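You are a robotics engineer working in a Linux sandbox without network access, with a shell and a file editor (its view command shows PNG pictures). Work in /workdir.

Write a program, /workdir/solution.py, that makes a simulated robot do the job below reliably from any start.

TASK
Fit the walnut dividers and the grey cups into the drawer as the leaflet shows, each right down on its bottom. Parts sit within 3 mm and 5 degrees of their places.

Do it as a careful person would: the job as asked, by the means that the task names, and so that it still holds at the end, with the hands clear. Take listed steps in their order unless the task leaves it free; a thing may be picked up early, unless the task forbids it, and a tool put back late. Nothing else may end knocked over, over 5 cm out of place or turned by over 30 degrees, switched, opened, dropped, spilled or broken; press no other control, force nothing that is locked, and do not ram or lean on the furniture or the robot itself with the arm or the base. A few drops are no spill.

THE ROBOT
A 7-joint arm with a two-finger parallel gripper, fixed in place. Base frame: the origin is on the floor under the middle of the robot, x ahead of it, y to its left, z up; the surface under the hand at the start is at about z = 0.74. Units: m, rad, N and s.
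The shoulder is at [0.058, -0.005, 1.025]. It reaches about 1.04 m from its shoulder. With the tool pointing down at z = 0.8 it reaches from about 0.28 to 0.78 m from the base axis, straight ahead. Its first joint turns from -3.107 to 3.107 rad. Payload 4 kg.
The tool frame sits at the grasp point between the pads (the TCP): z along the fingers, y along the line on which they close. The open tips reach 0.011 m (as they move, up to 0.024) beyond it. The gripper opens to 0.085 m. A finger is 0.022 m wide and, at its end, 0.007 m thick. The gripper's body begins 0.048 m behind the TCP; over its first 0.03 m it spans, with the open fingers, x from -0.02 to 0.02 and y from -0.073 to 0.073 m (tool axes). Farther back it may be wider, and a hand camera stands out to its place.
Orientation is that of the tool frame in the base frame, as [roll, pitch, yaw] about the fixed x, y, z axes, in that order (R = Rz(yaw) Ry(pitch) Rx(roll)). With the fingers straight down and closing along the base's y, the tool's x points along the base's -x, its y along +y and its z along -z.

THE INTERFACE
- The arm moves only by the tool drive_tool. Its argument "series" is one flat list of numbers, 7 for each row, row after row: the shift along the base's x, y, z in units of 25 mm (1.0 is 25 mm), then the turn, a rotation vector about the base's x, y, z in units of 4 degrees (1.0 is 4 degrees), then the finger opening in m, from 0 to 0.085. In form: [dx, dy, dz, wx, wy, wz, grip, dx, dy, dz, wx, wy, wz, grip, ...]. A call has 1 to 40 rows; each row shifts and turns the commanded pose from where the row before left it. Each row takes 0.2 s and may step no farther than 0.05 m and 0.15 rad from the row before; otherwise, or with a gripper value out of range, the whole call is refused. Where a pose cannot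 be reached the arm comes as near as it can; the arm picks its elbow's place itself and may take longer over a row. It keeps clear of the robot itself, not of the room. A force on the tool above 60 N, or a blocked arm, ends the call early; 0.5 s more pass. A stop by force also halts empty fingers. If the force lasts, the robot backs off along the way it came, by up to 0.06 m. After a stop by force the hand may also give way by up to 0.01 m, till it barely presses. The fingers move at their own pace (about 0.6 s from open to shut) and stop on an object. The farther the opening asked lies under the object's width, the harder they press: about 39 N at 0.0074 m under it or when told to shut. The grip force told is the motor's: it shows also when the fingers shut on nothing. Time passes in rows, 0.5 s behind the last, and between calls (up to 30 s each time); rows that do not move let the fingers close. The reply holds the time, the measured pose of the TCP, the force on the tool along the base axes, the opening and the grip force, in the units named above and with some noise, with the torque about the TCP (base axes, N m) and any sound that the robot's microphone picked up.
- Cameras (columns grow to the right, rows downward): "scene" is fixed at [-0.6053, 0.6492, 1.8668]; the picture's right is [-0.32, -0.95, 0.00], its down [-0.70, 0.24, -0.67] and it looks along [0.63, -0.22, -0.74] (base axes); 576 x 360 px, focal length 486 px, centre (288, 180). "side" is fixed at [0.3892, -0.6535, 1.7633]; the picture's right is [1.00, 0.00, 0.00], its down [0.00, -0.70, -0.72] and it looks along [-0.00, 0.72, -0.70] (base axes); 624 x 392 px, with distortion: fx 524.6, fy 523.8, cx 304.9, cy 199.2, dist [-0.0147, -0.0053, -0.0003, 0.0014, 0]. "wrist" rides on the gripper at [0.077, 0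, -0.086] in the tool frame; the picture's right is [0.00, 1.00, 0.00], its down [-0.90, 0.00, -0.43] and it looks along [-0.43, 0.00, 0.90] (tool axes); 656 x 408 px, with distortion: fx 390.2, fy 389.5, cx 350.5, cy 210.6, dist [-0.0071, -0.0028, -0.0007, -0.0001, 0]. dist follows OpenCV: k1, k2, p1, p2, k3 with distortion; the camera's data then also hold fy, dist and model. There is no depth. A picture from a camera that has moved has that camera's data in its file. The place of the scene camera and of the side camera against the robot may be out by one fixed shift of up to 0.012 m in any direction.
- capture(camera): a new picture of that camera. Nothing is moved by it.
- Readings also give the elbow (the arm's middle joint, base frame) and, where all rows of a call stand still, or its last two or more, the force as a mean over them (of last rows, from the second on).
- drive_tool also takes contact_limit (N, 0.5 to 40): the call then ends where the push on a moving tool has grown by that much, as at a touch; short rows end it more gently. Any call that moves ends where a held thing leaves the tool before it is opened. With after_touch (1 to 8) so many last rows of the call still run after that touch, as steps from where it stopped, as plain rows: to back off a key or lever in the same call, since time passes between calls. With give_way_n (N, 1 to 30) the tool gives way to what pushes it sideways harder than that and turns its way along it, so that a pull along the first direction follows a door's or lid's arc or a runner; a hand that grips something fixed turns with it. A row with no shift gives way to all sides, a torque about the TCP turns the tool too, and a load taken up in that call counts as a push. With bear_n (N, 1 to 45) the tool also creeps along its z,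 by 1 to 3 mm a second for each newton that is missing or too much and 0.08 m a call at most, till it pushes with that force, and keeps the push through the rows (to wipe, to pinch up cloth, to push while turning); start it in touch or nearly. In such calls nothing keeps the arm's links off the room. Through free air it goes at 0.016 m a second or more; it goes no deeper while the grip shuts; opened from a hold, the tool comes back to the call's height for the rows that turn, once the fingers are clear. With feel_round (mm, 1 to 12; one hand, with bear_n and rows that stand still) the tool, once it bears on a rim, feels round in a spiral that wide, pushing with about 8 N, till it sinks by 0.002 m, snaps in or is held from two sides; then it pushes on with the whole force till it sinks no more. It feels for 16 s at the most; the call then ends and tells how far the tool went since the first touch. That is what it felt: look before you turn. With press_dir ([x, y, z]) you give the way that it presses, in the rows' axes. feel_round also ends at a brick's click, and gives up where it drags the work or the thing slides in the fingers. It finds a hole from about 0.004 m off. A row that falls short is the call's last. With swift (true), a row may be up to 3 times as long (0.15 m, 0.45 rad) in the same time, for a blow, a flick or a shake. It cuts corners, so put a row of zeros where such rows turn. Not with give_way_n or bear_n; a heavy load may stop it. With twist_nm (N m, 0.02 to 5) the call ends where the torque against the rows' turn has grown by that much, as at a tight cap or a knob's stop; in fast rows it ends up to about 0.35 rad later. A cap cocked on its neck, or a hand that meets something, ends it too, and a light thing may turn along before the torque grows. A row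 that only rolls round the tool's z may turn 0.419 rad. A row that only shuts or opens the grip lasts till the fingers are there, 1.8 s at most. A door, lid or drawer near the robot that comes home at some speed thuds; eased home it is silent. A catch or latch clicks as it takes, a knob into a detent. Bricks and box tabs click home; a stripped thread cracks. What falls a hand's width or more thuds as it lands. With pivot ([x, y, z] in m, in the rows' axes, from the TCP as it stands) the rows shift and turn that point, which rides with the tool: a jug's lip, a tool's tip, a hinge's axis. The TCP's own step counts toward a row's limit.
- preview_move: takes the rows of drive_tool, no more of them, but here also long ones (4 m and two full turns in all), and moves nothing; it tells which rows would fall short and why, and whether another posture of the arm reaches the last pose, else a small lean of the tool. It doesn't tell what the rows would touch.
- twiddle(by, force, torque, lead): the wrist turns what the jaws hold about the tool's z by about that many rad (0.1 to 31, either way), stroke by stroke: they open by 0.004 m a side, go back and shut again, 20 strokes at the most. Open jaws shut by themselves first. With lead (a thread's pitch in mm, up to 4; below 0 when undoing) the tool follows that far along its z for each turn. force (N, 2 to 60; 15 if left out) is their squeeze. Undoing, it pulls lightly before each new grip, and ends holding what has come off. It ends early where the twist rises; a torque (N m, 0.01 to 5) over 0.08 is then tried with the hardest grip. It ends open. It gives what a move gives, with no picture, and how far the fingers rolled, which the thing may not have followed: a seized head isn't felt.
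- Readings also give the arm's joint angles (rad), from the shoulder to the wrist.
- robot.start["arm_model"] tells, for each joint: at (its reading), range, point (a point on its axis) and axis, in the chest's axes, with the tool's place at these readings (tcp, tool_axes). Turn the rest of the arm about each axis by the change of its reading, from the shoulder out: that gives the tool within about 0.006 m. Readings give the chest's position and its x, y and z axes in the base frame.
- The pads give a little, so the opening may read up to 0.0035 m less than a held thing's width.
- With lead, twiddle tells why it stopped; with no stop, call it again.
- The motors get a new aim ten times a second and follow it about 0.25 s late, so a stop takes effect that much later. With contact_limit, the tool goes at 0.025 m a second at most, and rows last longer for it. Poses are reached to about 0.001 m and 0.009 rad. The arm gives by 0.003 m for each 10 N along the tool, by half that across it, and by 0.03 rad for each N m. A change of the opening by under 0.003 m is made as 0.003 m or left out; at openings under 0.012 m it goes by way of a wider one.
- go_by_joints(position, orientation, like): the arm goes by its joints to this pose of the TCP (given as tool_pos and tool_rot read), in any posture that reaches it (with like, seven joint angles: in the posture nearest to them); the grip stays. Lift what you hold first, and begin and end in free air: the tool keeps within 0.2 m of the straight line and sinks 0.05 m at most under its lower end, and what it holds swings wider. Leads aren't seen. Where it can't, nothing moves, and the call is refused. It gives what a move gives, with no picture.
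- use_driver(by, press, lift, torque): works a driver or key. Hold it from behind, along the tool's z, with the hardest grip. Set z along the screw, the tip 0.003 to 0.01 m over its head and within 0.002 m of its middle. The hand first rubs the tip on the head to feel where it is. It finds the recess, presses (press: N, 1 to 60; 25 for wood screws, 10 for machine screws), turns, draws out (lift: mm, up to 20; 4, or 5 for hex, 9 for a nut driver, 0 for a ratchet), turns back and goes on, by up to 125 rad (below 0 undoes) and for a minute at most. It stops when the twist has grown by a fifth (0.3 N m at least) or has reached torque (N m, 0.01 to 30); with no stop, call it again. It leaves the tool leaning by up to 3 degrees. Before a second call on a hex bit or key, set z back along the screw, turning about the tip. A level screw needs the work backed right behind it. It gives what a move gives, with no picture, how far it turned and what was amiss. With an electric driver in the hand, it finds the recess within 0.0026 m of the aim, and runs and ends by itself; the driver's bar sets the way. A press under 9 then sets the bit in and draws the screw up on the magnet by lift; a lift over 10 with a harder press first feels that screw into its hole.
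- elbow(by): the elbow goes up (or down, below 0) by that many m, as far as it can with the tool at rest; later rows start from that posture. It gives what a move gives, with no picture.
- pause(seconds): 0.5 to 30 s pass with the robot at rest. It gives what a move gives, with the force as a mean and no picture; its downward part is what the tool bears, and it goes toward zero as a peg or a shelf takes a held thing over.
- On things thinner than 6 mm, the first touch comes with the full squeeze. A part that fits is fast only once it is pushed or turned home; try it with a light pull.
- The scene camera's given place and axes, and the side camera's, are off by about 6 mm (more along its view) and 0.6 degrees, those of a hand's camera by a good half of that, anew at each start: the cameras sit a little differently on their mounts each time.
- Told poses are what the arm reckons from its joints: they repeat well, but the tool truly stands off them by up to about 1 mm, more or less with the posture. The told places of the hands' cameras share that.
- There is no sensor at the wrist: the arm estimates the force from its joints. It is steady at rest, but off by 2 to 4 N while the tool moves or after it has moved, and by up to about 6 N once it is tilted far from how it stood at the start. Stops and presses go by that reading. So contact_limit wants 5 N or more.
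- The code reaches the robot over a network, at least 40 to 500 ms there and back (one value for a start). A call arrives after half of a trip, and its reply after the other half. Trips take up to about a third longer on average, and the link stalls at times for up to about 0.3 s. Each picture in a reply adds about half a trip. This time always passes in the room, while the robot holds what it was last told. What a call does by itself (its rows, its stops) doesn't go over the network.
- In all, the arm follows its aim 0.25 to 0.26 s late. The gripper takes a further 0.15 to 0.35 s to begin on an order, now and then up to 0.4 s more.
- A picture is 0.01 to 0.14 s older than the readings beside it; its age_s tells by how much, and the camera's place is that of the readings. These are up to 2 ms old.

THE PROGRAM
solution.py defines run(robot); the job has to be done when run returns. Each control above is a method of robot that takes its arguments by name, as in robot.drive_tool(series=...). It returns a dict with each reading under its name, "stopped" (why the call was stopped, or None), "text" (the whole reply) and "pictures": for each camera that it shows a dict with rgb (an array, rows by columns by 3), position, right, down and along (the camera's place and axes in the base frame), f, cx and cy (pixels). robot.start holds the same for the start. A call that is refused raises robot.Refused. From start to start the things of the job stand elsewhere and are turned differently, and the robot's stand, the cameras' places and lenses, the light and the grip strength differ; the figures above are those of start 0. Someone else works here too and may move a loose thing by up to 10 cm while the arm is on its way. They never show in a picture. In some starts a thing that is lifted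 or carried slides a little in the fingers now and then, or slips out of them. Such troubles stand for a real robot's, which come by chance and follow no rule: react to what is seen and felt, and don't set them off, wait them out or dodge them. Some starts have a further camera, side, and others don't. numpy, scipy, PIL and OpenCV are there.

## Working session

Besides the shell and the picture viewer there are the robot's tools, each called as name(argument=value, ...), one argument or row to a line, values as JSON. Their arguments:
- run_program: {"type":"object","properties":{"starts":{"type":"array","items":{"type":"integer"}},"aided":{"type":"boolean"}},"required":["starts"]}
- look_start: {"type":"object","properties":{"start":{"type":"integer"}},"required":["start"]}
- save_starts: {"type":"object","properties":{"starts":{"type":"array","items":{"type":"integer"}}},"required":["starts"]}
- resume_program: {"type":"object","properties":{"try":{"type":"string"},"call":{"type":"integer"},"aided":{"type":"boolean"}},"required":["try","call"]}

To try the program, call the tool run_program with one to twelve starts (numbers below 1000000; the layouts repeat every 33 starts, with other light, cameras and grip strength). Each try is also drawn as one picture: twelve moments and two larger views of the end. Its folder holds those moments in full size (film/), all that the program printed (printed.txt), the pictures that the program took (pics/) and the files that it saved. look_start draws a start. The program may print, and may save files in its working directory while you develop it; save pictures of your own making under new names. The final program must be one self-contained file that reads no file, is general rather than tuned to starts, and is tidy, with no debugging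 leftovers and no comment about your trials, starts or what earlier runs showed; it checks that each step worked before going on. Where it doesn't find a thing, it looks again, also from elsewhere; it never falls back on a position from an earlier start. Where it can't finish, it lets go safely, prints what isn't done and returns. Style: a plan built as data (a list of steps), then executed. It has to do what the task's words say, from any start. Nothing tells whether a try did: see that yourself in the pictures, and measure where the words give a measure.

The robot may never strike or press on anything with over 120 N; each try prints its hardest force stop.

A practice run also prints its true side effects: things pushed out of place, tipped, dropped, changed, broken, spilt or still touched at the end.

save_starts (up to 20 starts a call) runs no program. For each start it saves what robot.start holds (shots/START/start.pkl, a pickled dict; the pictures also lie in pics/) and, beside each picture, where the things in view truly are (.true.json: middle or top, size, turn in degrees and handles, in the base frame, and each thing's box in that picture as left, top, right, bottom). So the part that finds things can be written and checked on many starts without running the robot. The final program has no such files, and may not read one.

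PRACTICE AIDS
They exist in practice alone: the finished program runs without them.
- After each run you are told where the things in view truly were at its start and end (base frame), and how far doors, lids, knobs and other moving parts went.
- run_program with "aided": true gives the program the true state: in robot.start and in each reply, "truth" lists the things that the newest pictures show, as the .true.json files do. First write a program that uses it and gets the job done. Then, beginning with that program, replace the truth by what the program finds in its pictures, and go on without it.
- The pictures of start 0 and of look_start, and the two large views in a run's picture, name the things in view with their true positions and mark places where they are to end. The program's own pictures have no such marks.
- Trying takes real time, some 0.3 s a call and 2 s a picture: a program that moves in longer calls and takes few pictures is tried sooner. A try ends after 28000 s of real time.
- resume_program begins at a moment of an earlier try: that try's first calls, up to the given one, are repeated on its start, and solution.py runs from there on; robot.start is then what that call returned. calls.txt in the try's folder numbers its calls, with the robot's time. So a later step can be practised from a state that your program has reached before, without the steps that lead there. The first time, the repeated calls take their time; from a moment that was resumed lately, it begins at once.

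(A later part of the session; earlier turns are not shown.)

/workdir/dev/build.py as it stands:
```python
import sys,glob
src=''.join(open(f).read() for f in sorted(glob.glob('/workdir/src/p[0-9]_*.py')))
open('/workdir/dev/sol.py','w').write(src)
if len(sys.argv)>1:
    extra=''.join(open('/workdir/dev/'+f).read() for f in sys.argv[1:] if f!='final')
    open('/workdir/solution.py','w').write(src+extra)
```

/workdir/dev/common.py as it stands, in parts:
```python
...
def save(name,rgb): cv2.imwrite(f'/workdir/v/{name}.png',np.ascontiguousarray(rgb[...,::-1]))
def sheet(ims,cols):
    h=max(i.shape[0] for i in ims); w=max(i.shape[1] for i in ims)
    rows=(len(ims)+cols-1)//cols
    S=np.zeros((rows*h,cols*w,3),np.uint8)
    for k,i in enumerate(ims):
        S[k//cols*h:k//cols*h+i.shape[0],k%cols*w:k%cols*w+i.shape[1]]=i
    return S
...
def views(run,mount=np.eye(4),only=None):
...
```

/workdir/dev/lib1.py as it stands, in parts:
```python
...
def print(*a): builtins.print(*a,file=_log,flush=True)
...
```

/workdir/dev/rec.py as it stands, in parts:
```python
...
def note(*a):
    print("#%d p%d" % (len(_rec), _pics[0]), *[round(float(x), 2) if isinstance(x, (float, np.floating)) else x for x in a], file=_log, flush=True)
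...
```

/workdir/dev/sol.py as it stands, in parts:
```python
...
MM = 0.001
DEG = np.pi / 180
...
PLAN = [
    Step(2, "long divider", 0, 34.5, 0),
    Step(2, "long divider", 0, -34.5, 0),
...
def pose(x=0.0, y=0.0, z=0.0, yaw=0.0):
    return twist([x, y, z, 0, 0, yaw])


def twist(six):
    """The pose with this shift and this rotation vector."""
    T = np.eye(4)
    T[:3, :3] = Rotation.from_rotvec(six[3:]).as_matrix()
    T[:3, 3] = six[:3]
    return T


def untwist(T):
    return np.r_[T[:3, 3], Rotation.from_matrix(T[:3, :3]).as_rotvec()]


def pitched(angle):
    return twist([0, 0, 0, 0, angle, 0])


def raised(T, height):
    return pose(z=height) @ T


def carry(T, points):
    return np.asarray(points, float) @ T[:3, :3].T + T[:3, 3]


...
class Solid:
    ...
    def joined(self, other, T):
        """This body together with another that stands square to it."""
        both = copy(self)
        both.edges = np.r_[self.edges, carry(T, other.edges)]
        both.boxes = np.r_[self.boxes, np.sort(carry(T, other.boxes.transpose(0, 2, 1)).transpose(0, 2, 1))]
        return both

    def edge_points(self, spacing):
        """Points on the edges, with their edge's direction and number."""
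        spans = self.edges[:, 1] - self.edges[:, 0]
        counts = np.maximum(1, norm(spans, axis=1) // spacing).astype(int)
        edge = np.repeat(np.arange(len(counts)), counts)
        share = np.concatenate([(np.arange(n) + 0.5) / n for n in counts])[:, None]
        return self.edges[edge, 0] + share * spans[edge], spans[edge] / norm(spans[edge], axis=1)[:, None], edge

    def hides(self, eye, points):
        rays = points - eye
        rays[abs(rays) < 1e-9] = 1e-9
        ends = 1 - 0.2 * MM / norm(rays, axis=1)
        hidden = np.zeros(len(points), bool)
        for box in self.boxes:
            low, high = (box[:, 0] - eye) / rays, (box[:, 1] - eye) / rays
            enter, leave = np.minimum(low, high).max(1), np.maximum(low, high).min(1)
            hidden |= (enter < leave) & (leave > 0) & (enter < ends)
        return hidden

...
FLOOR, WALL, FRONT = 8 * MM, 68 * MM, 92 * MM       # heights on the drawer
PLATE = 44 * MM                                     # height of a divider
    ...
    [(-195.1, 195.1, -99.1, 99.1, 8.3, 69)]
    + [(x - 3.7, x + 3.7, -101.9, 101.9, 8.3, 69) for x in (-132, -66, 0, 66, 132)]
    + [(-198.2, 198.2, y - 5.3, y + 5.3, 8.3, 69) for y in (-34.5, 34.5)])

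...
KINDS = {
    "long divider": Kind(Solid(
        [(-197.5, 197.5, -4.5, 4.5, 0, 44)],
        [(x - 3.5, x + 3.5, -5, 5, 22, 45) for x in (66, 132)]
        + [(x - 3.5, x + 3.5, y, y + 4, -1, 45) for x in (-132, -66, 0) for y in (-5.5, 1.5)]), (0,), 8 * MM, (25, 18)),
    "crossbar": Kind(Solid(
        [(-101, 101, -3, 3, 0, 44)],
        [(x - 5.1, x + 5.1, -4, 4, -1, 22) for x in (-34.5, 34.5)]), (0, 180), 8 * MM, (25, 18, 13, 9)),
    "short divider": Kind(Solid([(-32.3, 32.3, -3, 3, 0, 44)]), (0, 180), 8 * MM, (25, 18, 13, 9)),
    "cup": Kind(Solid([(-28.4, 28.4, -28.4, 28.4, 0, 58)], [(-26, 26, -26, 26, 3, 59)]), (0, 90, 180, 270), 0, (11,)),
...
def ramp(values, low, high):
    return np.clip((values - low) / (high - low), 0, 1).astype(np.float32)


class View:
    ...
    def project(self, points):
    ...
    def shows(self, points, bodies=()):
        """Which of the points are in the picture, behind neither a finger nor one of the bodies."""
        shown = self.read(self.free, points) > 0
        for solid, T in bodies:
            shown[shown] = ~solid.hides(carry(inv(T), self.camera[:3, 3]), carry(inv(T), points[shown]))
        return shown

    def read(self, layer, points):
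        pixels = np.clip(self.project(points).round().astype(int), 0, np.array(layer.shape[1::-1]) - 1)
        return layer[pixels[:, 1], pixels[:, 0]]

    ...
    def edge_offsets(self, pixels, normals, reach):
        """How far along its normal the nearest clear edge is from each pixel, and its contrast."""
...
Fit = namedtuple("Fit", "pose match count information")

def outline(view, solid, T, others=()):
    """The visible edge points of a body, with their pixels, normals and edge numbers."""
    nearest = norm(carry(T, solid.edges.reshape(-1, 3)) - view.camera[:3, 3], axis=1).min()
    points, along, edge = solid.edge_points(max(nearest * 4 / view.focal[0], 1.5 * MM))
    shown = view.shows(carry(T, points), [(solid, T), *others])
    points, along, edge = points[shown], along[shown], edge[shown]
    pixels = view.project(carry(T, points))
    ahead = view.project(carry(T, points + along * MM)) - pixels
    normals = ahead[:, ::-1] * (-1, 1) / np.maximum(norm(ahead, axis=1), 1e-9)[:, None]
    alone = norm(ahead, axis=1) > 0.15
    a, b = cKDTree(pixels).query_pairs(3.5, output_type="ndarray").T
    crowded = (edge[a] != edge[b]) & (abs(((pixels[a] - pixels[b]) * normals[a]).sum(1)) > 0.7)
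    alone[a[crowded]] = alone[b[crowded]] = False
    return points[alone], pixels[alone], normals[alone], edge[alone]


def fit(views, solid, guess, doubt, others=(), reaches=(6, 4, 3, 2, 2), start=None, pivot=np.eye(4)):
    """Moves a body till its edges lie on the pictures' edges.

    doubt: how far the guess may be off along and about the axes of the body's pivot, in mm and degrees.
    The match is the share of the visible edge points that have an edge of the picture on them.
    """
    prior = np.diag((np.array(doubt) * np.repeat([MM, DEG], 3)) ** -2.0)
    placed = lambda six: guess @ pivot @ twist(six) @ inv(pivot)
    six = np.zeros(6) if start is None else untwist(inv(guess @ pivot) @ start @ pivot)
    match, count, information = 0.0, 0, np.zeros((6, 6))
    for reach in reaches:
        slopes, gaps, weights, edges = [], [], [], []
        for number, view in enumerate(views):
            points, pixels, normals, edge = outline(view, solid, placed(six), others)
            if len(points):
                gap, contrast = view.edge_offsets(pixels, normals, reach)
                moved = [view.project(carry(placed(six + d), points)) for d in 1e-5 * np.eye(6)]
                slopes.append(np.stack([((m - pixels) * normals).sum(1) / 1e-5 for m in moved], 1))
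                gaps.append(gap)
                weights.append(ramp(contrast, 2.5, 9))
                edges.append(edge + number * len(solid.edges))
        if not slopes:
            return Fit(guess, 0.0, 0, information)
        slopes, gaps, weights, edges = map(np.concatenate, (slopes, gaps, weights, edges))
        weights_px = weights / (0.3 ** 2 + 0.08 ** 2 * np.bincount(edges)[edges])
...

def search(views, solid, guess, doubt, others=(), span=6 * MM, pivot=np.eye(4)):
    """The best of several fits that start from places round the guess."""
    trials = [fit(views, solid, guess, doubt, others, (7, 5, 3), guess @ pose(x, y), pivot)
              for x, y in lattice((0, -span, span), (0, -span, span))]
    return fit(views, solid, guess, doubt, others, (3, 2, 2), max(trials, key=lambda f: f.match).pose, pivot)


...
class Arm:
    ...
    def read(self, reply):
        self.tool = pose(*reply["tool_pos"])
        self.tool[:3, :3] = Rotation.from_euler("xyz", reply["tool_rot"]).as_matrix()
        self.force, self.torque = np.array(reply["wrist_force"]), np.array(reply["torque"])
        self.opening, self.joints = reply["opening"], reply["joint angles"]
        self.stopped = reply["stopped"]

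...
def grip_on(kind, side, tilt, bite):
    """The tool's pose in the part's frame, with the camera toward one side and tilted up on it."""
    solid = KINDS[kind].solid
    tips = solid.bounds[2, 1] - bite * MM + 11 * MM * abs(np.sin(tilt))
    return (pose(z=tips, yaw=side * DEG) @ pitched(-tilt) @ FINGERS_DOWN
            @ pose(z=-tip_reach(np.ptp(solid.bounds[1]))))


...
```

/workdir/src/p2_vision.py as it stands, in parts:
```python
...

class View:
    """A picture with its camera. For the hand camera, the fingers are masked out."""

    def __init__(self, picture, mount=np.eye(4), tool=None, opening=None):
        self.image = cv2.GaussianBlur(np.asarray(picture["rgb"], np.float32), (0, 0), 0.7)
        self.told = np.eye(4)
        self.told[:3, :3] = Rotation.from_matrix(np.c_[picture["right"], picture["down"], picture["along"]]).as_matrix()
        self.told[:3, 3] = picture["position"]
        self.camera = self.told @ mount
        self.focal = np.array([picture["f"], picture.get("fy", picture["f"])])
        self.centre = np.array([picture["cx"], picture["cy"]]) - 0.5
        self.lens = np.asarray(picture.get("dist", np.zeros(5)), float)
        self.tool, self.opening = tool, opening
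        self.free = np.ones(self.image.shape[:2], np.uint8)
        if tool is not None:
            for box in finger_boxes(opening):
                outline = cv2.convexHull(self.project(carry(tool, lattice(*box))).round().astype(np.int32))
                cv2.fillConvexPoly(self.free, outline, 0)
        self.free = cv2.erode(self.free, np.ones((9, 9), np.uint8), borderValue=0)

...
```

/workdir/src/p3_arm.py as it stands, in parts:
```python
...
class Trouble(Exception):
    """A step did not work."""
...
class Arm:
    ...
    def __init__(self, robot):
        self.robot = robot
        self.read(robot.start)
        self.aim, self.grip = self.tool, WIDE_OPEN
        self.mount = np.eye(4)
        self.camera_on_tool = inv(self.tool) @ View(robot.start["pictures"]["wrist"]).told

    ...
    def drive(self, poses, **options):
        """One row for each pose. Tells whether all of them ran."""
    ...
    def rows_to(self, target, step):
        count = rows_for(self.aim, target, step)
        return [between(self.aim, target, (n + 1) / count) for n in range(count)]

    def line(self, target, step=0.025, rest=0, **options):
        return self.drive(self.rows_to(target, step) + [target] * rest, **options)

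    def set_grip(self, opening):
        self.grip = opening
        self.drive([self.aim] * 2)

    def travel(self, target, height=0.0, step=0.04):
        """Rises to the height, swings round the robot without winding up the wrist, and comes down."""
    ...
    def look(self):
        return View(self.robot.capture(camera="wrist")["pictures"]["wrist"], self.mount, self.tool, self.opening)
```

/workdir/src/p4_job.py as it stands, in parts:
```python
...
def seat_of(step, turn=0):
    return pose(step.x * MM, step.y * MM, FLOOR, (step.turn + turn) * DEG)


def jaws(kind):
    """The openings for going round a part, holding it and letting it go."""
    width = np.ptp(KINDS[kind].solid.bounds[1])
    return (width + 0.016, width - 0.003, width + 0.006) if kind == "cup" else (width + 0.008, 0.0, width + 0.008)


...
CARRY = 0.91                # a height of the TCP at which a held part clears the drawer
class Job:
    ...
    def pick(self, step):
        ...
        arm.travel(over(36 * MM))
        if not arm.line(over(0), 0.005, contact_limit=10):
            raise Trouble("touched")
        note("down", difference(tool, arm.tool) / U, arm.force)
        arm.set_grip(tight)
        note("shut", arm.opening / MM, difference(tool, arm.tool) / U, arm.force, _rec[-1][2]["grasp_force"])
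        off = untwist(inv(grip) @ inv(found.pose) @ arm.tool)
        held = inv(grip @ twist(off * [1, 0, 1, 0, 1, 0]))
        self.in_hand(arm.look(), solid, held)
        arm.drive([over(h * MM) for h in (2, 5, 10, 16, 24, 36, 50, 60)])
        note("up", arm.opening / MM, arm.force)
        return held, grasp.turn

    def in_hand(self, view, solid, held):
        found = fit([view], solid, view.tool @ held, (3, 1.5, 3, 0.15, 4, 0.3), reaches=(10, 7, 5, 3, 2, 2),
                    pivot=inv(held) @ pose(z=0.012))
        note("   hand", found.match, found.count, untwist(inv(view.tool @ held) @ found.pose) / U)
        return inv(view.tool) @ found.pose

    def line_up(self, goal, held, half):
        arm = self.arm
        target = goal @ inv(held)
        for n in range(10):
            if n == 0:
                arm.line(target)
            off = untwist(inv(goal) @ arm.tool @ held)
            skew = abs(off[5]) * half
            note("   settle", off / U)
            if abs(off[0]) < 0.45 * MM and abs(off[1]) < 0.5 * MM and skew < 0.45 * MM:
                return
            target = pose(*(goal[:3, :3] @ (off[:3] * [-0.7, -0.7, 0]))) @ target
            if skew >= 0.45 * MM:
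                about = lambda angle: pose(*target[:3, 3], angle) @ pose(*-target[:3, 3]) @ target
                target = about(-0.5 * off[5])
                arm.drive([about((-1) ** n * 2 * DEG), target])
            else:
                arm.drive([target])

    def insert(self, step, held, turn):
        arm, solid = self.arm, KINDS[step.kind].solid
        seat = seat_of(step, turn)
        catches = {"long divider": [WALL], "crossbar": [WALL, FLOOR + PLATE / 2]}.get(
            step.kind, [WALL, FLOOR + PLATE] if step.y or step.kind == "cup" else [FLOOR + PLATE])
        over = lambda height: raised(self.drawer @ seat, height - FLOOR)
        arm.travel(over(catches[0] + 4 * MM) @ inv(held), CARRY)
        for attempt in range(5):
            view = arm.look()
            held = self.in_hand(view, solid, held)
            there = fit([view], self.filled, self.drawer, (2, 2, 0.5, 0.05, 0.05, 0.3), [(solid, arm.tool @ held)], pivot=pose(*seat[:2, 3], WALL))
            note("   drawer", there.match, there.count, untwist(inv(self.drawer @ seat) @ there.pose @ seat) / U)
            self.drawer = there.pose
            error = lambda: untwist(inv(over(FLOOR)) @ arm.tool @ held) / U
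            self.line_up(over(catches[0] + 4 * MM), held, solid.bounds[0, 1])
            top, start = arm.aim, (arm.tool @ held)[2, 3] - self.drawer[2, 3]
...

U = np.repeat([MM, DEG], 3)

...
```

View /workdir/v/a.png

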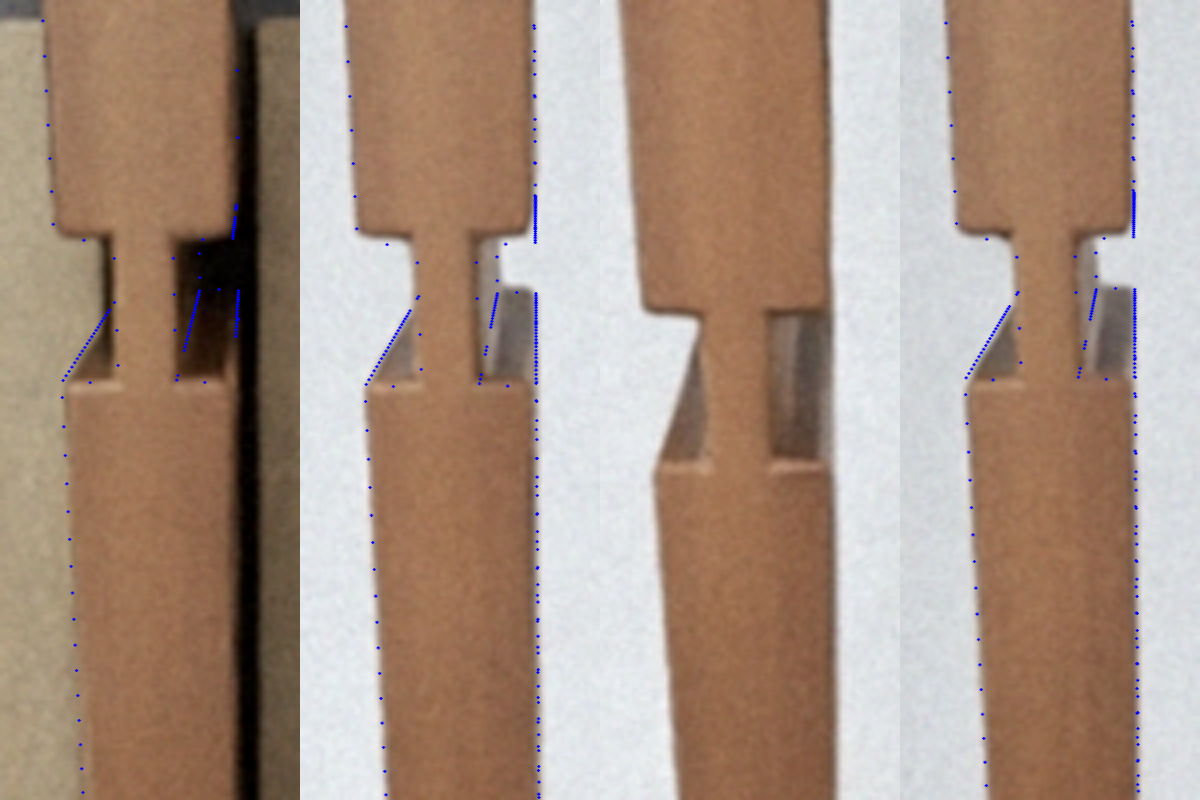

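```bash
cd /workdir/src; python3 - <<'E'
s=open('p1_model.py').read()
s=s.replace('''    + [(x - 3.7, x + 3.7, -101.9, 101.9, 8.3, 69) for x in (-132, -66, 0, 66, 132)]
    + [(-198.2, 198.2, y - 5.3, y + 5.3, 8.3, 69) for y in (-34.5, 34.5)])''','''    + [(x - 3.75, x + 3.75, -102, 102, 8.3, 69) for x in (-132, -66, 0, 66, 132)]
    + [(-198.1, 198.1, y - 5.25, y + 5.25, 8.3, 69) for y in (-34.5, 34.5)])''')
s=s.replace("(-197.5, 197.5, -4.5","(-197.25, 197.25, -4.5").replace("x - 3.5, x + 3.5","x - 3.75, x + 3.75").replace("(-101, 101,","(-101.25, 101.25,").replace("x - 5.1, x + 5.1","x - 5.25, x + 5.25").replace("(-32.3, 32.3,","(-32.25, 32.25,")
a=s.index("    def edge_points"); b=s.index("    def hides")
s=s[:a]+'''    def edge_points(self, counts):
        """So many points on each edge, with their edge's direction and number."""
        spans = self.edges[:, 1] - self.edges[:, 0]
        edge = np.repeat(np.arange(len(counts)), counts)
        share = (np.arange(len(edge)) - (np.cumsum(counts) - counts)[edge] + 1) / (counts[edge] + 1)
        return self.edges[edge, 0] + share[:, None] * spans[edge], spans[edge] / norm(spans[edge], axis=1)[:, None], edge

'''+s[b:]
open('p1_model.py','w').write(s)

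s=open('p2_vision.py').read()
a=s.index("def outline("); b=s.index("def search(")
s=s[:a]+'''def outline(view, solid, T, others=()):
    """The visible edge points of a body, with their pixels, normals and edge numbers."""
    ends = view.project(carry(T, solid.edges.reshape(-1, 3))).reshape(-1, 2, 2)
    lengths = norm(ends[:, 1] - ends[:, 0], axis=1)
    points, along, edge = solid.edge_points(np.clip(lengths / 3.5, 0, 30 + lengths / 10).astype(int))
    shown = view.shows(carry(T, points), [(solid, T), *others])
    points, along, edge = points[shown], along[shown], edge[shown]
    pixels = view.project(carry(T, points))
    ahead = view.project(carry(T, points + along * MM)) - pixels
    normals = ahead[:, ::-1] * (-1, 1) / np.maximum(norm(ahead, axis=1), 1e-9)[:, None]

    eye = carry(inv(T), view.camera[:3, 3])
    aside = np.cross(points - eye, along)
    aside *= 0.02 * MM / np.maximum(norm(aside, axis=1), 1e-9)[:, None]
    outer = ~(solid.hides(eye, eye + 3 * (points + aside - eye)) & solid.hides(eye, eye + 3 * (points - aside - eye)))
    clear = np.ones(len(points), bool)
    a, b = cKDTree(pixels).query_pairs(4, output_type="ndarray").T
    gaps = abs(((pixels[a] - pixels[b]) * normals[a]).sum(1))
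    crowded = (edge[a] != edge[b]) & (abs((normals[a] * normals[b]).sum(1)) > 0.8) & (0.3 < gaps) & (gaps < 3)
    for one, other in ((a, b), (b, a)):
        clear[one[crowded & (outer[other] | ~outer[one])]] = False
    return points[clear], pixels[clear], normals[clear], edge[clear]


def fit(views, solid, guess, doubt, others=(), reaches=(6, 4, 3, 2, 2), start=None, pivot=np.eye(4)):
    """Moves a body till its edges lie on the pictures' edges.

    doubt: how far the guess may be off along and about the axes of the body's pivot, in mm and degrees.
    The match is the share of the visible edges that have an edge of the picture on them.
    """
    prior = np.diag((np.array(doubt) * np.repeat([MM, DEG], 3)) ** -2.0)
    placed = lambda six: guess @ pivot @ twist(six) @ inv(pivot)
    six = np.zeros(6) if start is None else untwist(inv(guess @ pivot) @ start @ pivot)
    match, count, information = 0.0, 0, np.zeros((6, 6))
    for reach in reaches:
        slopes, gaps, weights, edges = [], [], [], []
        for number, view in enumerate(views):
            points, pixels, normals, edge = outline(view, solid, placed(six), others)
            if len(points):
                gap, contrast = view.edge_offsets(pixels, normals, reach)
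                moved = [view.project(carry(placed(six + d), points)) for d in 1e-5 * np.eye(6)]
                slopes.append(np.stack([((m - pixels) * normals).sum(1) / 1e-5 for m in moved], 1))
                gaps.append(gap)
                weights.append(ramp(contrast, 2.5, 9))
                edges.append(edge + number * len(solid.edges))
        if not slopes:
            return Fit(guess, 0.0, 0, information)
        slopes, gaps, weights, edges = map(np.concatenate, (slopes, gaps, weights, edges))
        members = np.unique(edges)[:, None] == edges
        both, step = np.c_[slopes, gaps], np.zeros(6)
        for width in np.array([1.5, 1, 0.7, 0.5, 0.5, 0.5]) * reach / 1.3:
            # Each point is off by its own noise, and each edge as a whole by its bevel and blur.
            trust = weights / (1 + ((gaps - slopes @ step) / width) ** 2) ** 2 / 0.5 ** 2
            sums = (members * trust) @ both
            normal = (both.T * trust) @ both - (sums.T / (members @ trust + 0.25 ** -2)) @ sums
            information = normal[:6, :6]
            step = np.linalg.solve(information + prior, normal[:6, 6] - prior @ six)
        six = six + step
        match = np.average((abs(gaps - slopes @ step) < 1) & (weights > 0.15), weights=np.bincount(edges)[edges] ** -0.5)
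        count = len(gaps)
    return Fit(placed(six), float(match), count, information)


'''+s[b:]
open('p2_vision.py','w').write(s)
E
cd ../dev; python3 build.py;  cat > t8.py <<'E'
from common import *
from sol import *
m=twist(np.array([4.96,0.16,-0.01,-0.15,-2.91,7.43])*MM); d=twist(np.array([414.56,54.75,739.95,-0.71,-0.03,-1572.74])*MM)
ids=[16,17,18,19,20,21,22,23,24,25,26,27,28,29,31,32,33,34,35,36,37,38,39,40,41,42,43]
vs=views(13,m,only=ids)
so=KINDS['long divider'].solid; ims=[]; held=None
for i in ids:
    v=vs[i-1]
    T=v.tool@inv(grip_on('long divider',180,0,25))
    f=max([fit([v],so,T,(3,1.5,3,.1,8,.4),reaches=(7,5,3,2,2),pivot=pose(z=.032),start=T@pose(z=.032)@pitched(a*DEG)@pose(z=-.032)) for a in (0,5,10,15,20)],key=lambda f:f.match)
    P=pose(z=.032)
    print(i,round(f.match,2),f.count,untwist(inv(T@P)@f.pose@P)/np.repeat([MM,DEG],3),np.sqrt(np.diag(inv(f.information+np.diag((np.array((3,1.5,3,.1,8,.4))*np.repeat([MM,DEG],3))**-2))))/np.repeat([MM,DEG],3))
E
time python3 t8.py
```

```text
16 0.79 163 [-0.43 -0.81  0.79  0.07 -1.09 -0.21] [0.09 0.07 0.17 0.07 0.27 0.06]
17 0.9 205 [-0.61 -0.65  0.22 -0.13  0.66 -0.19] [0.06 0.06 0.16 0.06 0.16 0.05]
18 0.92 163 [-0.65 -1.02 -0.08 -0.17  0.69 -0.15] [0.07 0.07 0.15 0.07 0.17 0.06]
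19 0.92 162 [-0.87 -0.68 -0.   -0.17  0.71 -0.15] [0.07 0.07 0.17 0.07 0.17 0.06]
20 0.87 166 [-0.66 -0.86  0.24 -0.15  0.47 -0.01] [0.07 0.07 0.14 0.07 0.2  0.06]
21 0.89 169 [ 0.87 -0.64 -0.37 -0.02  5.02 -0.01] [0.14 0.06 0.2  0.06 0.27 0.05]
22 0.89 168 [ 1.69 -0.92 -1.09 -0.05  5.76 -0.01] [0.15 0.05 0.21 0.07 0.27 0.05]
23 0.88 164 [ 0.93 -1.06 -0.43  0.01  5.28  0.02] [0.15 0.06 0.21 0.07 0.28 0.06]
24 0.89 163 [ 2.39 -0.95 -0.22 -0.05 11.85 -0.01] [0.23 0.06 0.22 0.07 0.27 0.05]
25 0.91 165 [ 3.07 -1.21 -0.91  0.09 11.39  0.  ] [0.23 0.06 0.24 0.07 0.29 0.05]
26 0.85 165 [ 2.65 -0.91 -0.03 -0.02 12.06 -0.06] [0.24 0.06 0.23 0.08 0.28 0.05]
27 0.86 168 [ 2.79 -0.97 -0.13  0.07 11.41  0.01] [0.23 0.05 0.23 0.08 0.29 0.05]
28 0.87 170 [ 2.74 -0.8  -0.16  0.11 10.98  0.1 ] [0.22 0.05 0.22 0.07 0.28 0.05]
29 0.81 248 [ 5.53 -0.88 -3.17 -0.13 14.49 -0.31] [0.19 0.05 0.21 0.05 0.19 0.04]
31 0.73 176 [-1.77  0.11  0.88  0.17  3.33 -0.11] [0.15 0.06 0.15 0.07 0.35 0.06]
32 0.91 204 [-0.6  -0.58  0.22 -0.19  0.02 -0.1 ] [0.08 0.06 0.15 0.06 0.24 0.05]
33 0.88 215 [-0.86 -0.02  0.59 -0.15  0.74 -0.02] [0.06 0.04 0.2  0.06 0.16 0.04]
34 0.89 165 [ 0.44 -0.94  0.29 -0.04  3.19 -0.05] [0.09 0.06 0.16 0.06 0.18 0.06]
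35 0.93 164 [ 0.39 -0.54 -0.06 -0.    3.1   0.1 ] [0.13 0.06 0.2  0.06 0.27 0.05]
36 0.91 167 [ 0.38 -0.94  0.18 -0.01  3.06 -0.07] [0.08 0.07 0.16 0.06 0.16 0.06]
37 0.89 167 [ 1.69 -0.76 -0.38  0.01  7.35  0.01] [0.17 0.06 0.2  0.07 0.28 0.05]
38 0.84 166 [ 1.77 -1.33 -0.41 -0.01  7.35  0.  ] [0.18 0.06 0.2  0.07 0.28 0.06]
39 0.9 174 [ 1.98 -0.63  0.06  0.02  8.01  0.16] [0.18 0.06 0.19 0.07 0.27 0.05]
40 0.92 166 [ 2.16 -0.67 -0.34  0.    7.77 -0.1 ] [0.18 0.05 0.2  0.07 0.27 0.05]
41 0.88 164 [ 1.98 -1.02  0.36 -0.02  7.94 -0.06] [0.18 0.07 0.19 0.07 0.28 0.06]
42 0.91 166 [ 2.25 -0.74 -0.17  0.02  7.76  0.04] [0.18 0.05 0.21 0.07 0.28 0.05]
43 0.89 163 [ 2.17 -1.24  0.05  0.1   7.62  0.  ] [0.18 0.06 0.19 0.07 0.28 0.06]
real	0m3.223s
user	0m3.218s
sys	0m0.184s
```

```bash
cd /workdir/src; python3 - <<'E'
s=open('p3_arm.py').read()
s=s.replace('''        return View(self.robot.capture(camera="wrist")["pictures"]["wrist"], self.mount, self.tool, self.opening)''','''        picture = self.robot.capture(camera="wrist")["pictures"]["wrist"]
        self.tool = camera_pose(picture) @ inv(self.camera_on_tool)
        return View(picture, self.mount, self.tool, self.opening)''')
s=s.replace('View(robot.start["pictures"]["wrist"]).told','camera_pose(robot.start["pictures"]["wrist"])')
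open('p3_arm.py','w').write(s)
s=open('p2_vision.py').read()
s=s.replace('''        self.told = np.eye(4)
        self.told[:3, :3] = Rotation.from_matrix(np.c_[picture["right"], picture["down"], picture["along"]]).as_matrix()
        self.told[:3, 3] = picture["position"]
''','''        self.told = camera_pose(picture)
''')
s=s.replace('''class View:''','''def camera_pose(picture):
    T = pose(*picture["position"])
    T[:3, :3] = Rotation.from_matrix(np.c_[picture["right"], picture["down"], picture["along"]]).as_matrix()
    return T


class View:''')
open('p2_vision.py','w').write(s)

s=open('p4_job.py').read()
s=s.replace("        self.in_hand(arm.look(), solid, held)\n        arm.drive([over","        arm.drive([over")
a=s.index("    def in_hand"); b=s.index("U = np.repeat")
s=s[:a]+'''    def in_hand(self, view, solid, held):
        guess, pivot = view.tool @ held, inv(held) @ pose(z=0.012)
        trials = [fit([view], solid, guess, (4, 1.5, 4, 0.1, 8, 0.4), (), (7, 5, 3, 2, 2),
                      guess @ pivot @ pitched(angle * DEG) @ inv(pivot), pivot) for angle in (0, -5, 5)]
        found = max(trials, key=lambda f: f.match)
        slide = untwist(inv(guess @ pivot) @ found.pose @ pivot)
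        if abs(slide[4]) < 1.3 * DEG:
            found = fit([view], solid, guess, (2, 1.5, 1, 0.1, 0.15, 0.4), (), (4, 3, 2, 2), found.pose, pivot)
        note("   hand", found.match, found.count, slide / U, untwist(inv(guess @ pivot) @ found.pose @ pivot) / U)
        return inv(view.tool) @ found.pose

    def line_up(self, goal, held, half):
        arm = self.arm
        target = goal @ inv(held)
        about = lambda angle: pose(*target[:3, 3], angle) @ pose(*-target[:3, 3]) @ target
        arm.line(target)
        for n in range(5):
            off = untwist(inv(goal) @ arm.tool @ held)
            note("   settle", off / U)
            if abs(off[5]) * half < 0.7 * MM:
                break
            target = about(-0.5 * off[5])
            arm.drive([about((-1) ** n * 2 * DEG), target])

    def insert(self, step, held, turn):
        arm, solid = self.arm, KINDS[step.kind].solid
        seat = seat_of(step, turn)
        half = solid.bounds[0, 1]
        catches = {"long divider": [WALL], "crossbar": [WALL, FLOOR + PLATE / 2]}.get(
            step.kind, [WALL, FLOOR + PLATE] if step.y or step.kind == "cup" else [FLOOR + PLATE])
        over = lambda height: raised(self.drawer @ seat, height - FLOOR)
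        margin = 2.5 * MM + half * 0.8 * DEG
        hover = catches[0] + margin + 2 * MM
        arm.travel(over(hover + half * DEG) @ inv(held), CARRY)
        for attempt in range(4):
            view = arm.look()
            held = self.in_hand(view, solid, held)
            there = fit([view], self.filled, self.drawer, (2, 2, 0.5, 0.05, 0.05, 0.3), [(solid, arm.tool @ held)], pivot=pose(*seat[:2, 3], WALL))
            note("   drawer", there.match, there.count, untwist(inv(self.drawer @ seat) @ there.pose @ seat) / U)
            self.drawer = there.pose
            error = lambda: untwist(inv(over(FLOOR)) @ arm.tool @ held) / U
            self.line_up(over(hover), held, half)
            top = arm.aim
            at = lambda height, x=0, y=0: pose(*(over(0)[:3, :2] @ (x, y))) @ raised(top, height - hover)
            swing = np.array([1.1, 1.4]) * (1 + 0.3 * attempt) * MM * (step.kind != "cup")
            eight = [(0, 0), (1, -1), (1, 1), (0, 0), (-1, -1), (-1, 1)]
            ok = True
            for catch in catches:
                heights = np.arange(catch + margin - MM, catch - margin - 3 * MM, -0.4 * MM)
                rows = arm.rows_to(at(heights[0]), 5 * MM) + [at(h, *swing * eight[n % 6]) for n, h in enumerate(heights)]
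                ok = ok and arm.drive(rows + [at(heights[-1])], contact_limit=15)
                note("   enter", ok, error() - [0, 0, (heights[-1] - FLOOR) / MM, 0, 0, 0], arm.force, arm.torque)
            if ok:
                ok = arm.drive(arm.rows_to(at(FLOOR + 3 * MM), 5 * MM) + [at(FLOOR + h * MM) for h in (2, 1, 0, -1, -2, -3)], contact_limit=7)
                note("   lower", ok, error(), arm.force, arm.torque)
                self.in_hand(arm.look(), solid, held)
                if error()[2] < 2:
                    break
            arm.line(raised(arm.aim, hover + half * 8 * DEG - FLOOR - error()[2] * MM), 0.01)
        else:
            raise Trouble("not in")
        arm.set_grip(jaws(step.kind)[2])
        note("   open", error(), arm.force)
        arm.line(raised(arm.aim, 0.05))
        self.filled = self.filled.joined(solid, seat)


'''+s[b:]
open('p4_job.py','w').write(s)
E
cd ../dev; python3 build.py rec.py
```

```text
(no output)
```

run_program(
  starts=[4],
)

```text
start 4: the program crashed; ended at 209 s after 90 calls; force stops 0; side effects: tidy bar1 is still touched; picture: runs/014_start4/film.png
truly, at the start (base frame, m): long divider middle [0.601, 0.073, 0.77], turned -95.0 degrees; long divider middle [0.641, 0.07, 0.77], turned -95.0 degrees; notched crossbar middle [0.475, 0.348, 0.77], turned -96.0 degrees; notched crossbar middle [0.47, 0.307, 0.77], turned -96.0 degrees; short divider middle [0.381, -0.248, 0.77], turned -98.0 degrees; short divider middle [0.374, -0.293, 0.77], turned -98.0 degrees; short divider middle [0.368, -0.337, 0.77], turned -98.0 degrees; short divider middle [0.534, -0.247, 0.77], turned -125.0 degrees; short divider middle [0.508, -0.283, 0.77], turned -125.0 degrees; short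 divider middle [0.481, -0.32, 0.77], turned -125.0 degrees; square cup middle [0.29, 0.34, 0.769], turned 12.0 degrees; square cup middle [0.475, 0.419, 0.769], turned 97.0 degrees; square cup middle [0.683, 0.335, 0.769], turned 71.0 degrees; grooved drawer middle [0.415, 0.045, 0.786], turned -90.0 degrees; wide slotted block middle [0.508, -0.283, 0.751], turned -125.0 degrees; wide slotted block middle [0.374, -0.293, 0.751], turned -98.0 degrees
truly, at the end (base frame, m): long divider middle [0.449, 0.055, 0.771], turned -90.0 degrees; long divider middle [0.38, 0.055, 0.771], turned -90.0 degrees; notched crossbar middle [0.475, 0.349, 0.77], turned -96.0 degrees; notched crossbar middle [0.415, -0.079, 0.853], turned -90.0 degrees; short divider middle [0.381, -0.248, 0.77], turned -98.0 degrees; short divider middle [0.374, -0.293, 0.77], turned -98.0 degrees; short divider middle [0.368, -0.337, 0.77], turned -98.0 degrees; short divider middle [0.534, -0.247, 0.77], turned -125.0 degrees; short divider middle [0.508, -0.283, 0.77], turned -125.0 degrees; short divider middle [0.481, -0.32, 0.77], turned -125.0 degrees; square cup middle [0.29, 0.34, 0.769], turned 12.0 degrees; square cup middle [0.475, 0.419, 0.769], turned 97.0 degrees; square cup middle [0.683, 0.335, 0.769], turned 71.0 degrees; grooved drawer middle [0.415, 0.045, 0.786], turned -90.0 degrees; wide slotted block middle [0.374, -0.293, 0.751], turned -98.0 degrees; wide slotted block middle [0.508, -0.283, 0.751], turned -125.0 degrees
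Traceback (most recent call last):
  File "solution.py", line 856, in run
    try: _run(_Recorder(robot))
         ~~~~^^^^^^^^^^^^^^^^^^
  File "solution.py", line 830, in run
    job.insert(step, *job.pick(step))
    ~~~~~~~~~~^^^^^^^^^^^^^^^^^^^^^^^
  File "solution.py", line 815, in insert
    raise Trouble("not in")
<run_path>.Trouble: not in
```

```bash
cd /workdir/runs/014_start4; cut -c1-190 log.txt | grep -v -e ' up ' -e ' down ' -e ' open ' -e 'as much as was' | sed 's/  */ /g' | head -130
```

```text
#13 p5 calib [(0.88, 1035), (0.87, 759), (0.87, 828), (0.89, 597), (0.89, 725)] [ 4.98 -0.05 -0.3 -1.17 -2.59 5.99] [ 414.52 54.67 740.14 -0.19 -0.47 -1570.94]
#31 p14 survey [('cr', -253, 55), ('lo', -18, 186), ('lo', -15, 225), ('sh', 301, 118), ('sh', 304, -34), ('sh', 337, 94), ('sh', 348, -40), ('sh', 373, 69), ('sh', 392, -46), ('cu', -365, 6
#33 p15 Step(panel=2, kind='long divider', x=0, y=34.5, turn=0) tilt 0.03 roll 77.73 seen 0.95 315 [-0.34 -0.8 -0.08 -0.11 0.03 0.1 ] [ 0.17 0.61 0.01 1.13 -0. 1.41 1.33]
#36 p15 shut 8.7 [ 1.66 0.97 0.24 -0.02 -0.19 -0.05] [-0.6 0. 0.1] 30.0
#39 p16 hand 0.85 210 [-0.14 -0.34 1.76 0.14 0.5 0.1 ] [-0.23 -0.3 0.99 0.15 -0.02 0.06]
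#39 p16 drawer 0.89 699 [-0.24 -0.06 -0.11 -0.04 0.08 0.01]
#40 p16 settle [ 0.32 -0.49 -0.7 0.2 -0.18 -0.05]
#41 p16 enter True [-0.44 -0.01 -0.4 0.2 -0.29 -0.05] [ 1.4 -0.1 -1.3] [ 0.04 0.24 -0.01]
#42 p16 lower False [ 0.01 0.01 0.05 0.2 -0.29 -0.05] [0.4 1.1 1.3] [-0.03 0.09 0.05]
#43 p17 hand 0.78 163 [-1.66 -0.04 1.18 -0.16 -0.47 -0.1 ] [-1.55 -0.02 0.98 -0.12 -0.07 -0.06]
#47 p18 Step(panel=2, kind='long divider', x=0, y=-34.5, turn=0) tilt 0.03 roll 78.77 seen 0.94 214 [-0.2 1.3 -0.07 0.02 0.04 -0.22] [ 0.13 0.71 -0.03 0.94 0.02 1.49 1.33]
#50 p18 shut 8.7 [-0.25 -0.35 0.32 0.11 0.12 0.18] [ 0.5 -0.1 1.3] 29.9
#53 p19 hand 0.85 199 [-0.08 -0.25 -0.22 0.1 0.12 0.07] [-0.12 -0.25 -0.22 0.09 0. 0.06]
#53 p19 drawer 0.82 914 [ 0.12 0.16 0.12 0.03 0.07 -0.01]
#54 p19 settle [ 0.08 -1.08 -0.21 -0.3 -0.05 0.13]
#55 p19 enter True [-0.22 -0.19 0.19 -0.18 0.07 0.01] [1.8 0.3 0.3] [-0.08 0.16 0.07]
#56 p19 lower False [-0.02 -0.08 0.74 -0.3 -0.05 0.13] [0.4 0.6 1. ] [-0.19 0.08 -0.08]
#57 p20 hand 0.9 210 [ 0.31 0.06 -0.32 -0.03 -1.07 -0.02] [ 0.65 0.06 -0.34 0. -0.11 0.04]
#61 p21 Step(panel=3, kind='crossbar', x=132, y=0, turn=90) tilt 0.03 roll -43.23 seen 0.94 150 [ 1.18 -0.63 -0.02 0.1 0. 0.37] [ 0.78 0.56 0.2 1.46 -0.11 1.13 -0.67]
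#64 p21 shut 6.1 [ 1.66 0.4 -0.08 -0.06 -0.1 -0.04] [-0.4 0.4 0.7] 28.4
#67 p22 hand 0.89 96 [-0.61 -0.35 1.83 -0.03 -0.28 -0.01] [ 0.45 -0.25 0.51 0.06 -0.01 0.02]
#67 p22 drawer 0.86 1189 [-0.59 0.03 0.42 -0.06 -0.1 0.07]
#68 p22 settle [ 1.65 0.63 -0.32 0.2 -0.07 0.03]
#69 p22 enter True [ 0.66 1.19 3.28 0.32 -0.07 0.21] [-2.6 1.9 7.4] [-0.03 0.36 -0.04]
#70 p22 enter True [ 3.49 0.47 1.47 0.09 -0.07 0.03] [5.4 0.2 1.9] [ 0.05 0.45 -0.15]
#71 p22 lower False [ 2.9 0.25 14.39 0.2 0.05 -0.08] [3.1 1.3 1.8] [ 0. 0.19 -0.06]
#72 p23 hand 0.76 91 [ -7.34 -0.52 -2.93 -0. -12.74 0.06] [ -7.34 -0.52 -2.93 -0. -12.74 0.06]
#74 p24 hand 0.8 94 [ -5.08 -0.34 -11.98 -0.05 3.43 0.19] [ -5.08 -0.34 -11.98 -0.05 3.43 0.19]
#74 p24 drawer 0.82 1230 [-0.01 -0.12 -0.01 -0.1 -0. 0.01]
#75 p24 settle [-1.28 -0.06 -0.37 -0.29 -0.23 -0.14]
#76 p24 enter True [-1.58 0.07 0.44 -0.17 -0.23 -0.15] [ 0.7 1.2 -0.5] [-0.15 0.22 0. ]
#77 p24 enter False [-2.54 0.13 8.94 -0.29 -0.23 -0.14] [-0.7 1. 0. ] [-0.03 0.03 -0.09]
#79 p25 hand 0.94 106 [ -2.47 -0.07 -11.08 -0.17 -9.26 -0.15] [ -2.47 -0.07 -11.08 -0.17 -9.26 -0.15]
#79 p25 drawer 0.79 1241 [ 0.02 -0.2 0.02 0.03 -0.02 -0.02]
#80 p25 settle [ 0.19 -0.27 -0.12 -0.08 0.29 0.01]
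#81 p25 enter True [-1.25 1.46 0.07 0.04 0.17 0.02] [-2.7 1.9 1.8] [-0.14 0.04 0.01]
#82 p25 enter False [-0.08 1.38 20.72 0.03 -0.11 -0.09] [ 1.2 1.2 -1. ] [-0.2 0.21 -0.01]
#84 p26 hand 0.92 99 [ 2.68 0.18 -5.48 0.12 9.61 0.04] [ 2.68 0.18 -5.48 0.12 9.61 0.04]
#84 p26 drawer 0.81 1187 [ 0.17 0.5 0.12 0.05 -0.01 0. ]
#85 p26 settle [ 0.04 0.13 0.58 0.22 -0.03 -0.06]
#86 p26 enter True [ 0.27 -0.43 0.08 0.22 -0.03 -0.06] [0.2 1.8 0.4] [-0.18 0.1 0.13]
#87 p26 enter True [-0.82 -0.39 0.28 0.11 -0.03 -0.05] [0.3 3.5 0.1] [-0.14 0.15 -0.03]
#88 p26 lower False [-0.32 -0.28 10.39 0.11 -0.09 -0.16] [-1.6 3.6 1.2] [-0.16 -0.09 0. ]
#89 p27 hand 0.72 104 [ 1.82 0.06 -1.14 -0.18 -1.25 -0.11] [ 0.56 -0.1 0.23 -0.15 -0.02 0.03]
#90 p27 Traceback (most recent call last):
 File "solution.py", line 856, in run
 try: _run(_Recorder(robot))
 ~~~~^^^^^^^^^^^^^^^^^^
 File "solution.py", line 830, in run
 job.insert(step, *job.pick(step))
 ~~~~~~~~~~^^^^^^^^^^^^^^^^^^^^^^^
 File "solution.py", line 815, in insert
 raise Trouble("not in")
<run_path>.Trouble: not in

#90 p27 real 276.7 cpu 9.41
```

```bash
cd /workdir/dev; python3 -c "
from common import *
vs=views(14,only=range(21,28))
save('a',sheet([cv2.resize(vs[i-1].rgb,None,fx=.66,fy=.66,interpolation=cv2.INTER_AREA) for i in (21,22,23,24,25,27)],3))
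"
```

```text
(no output)
```

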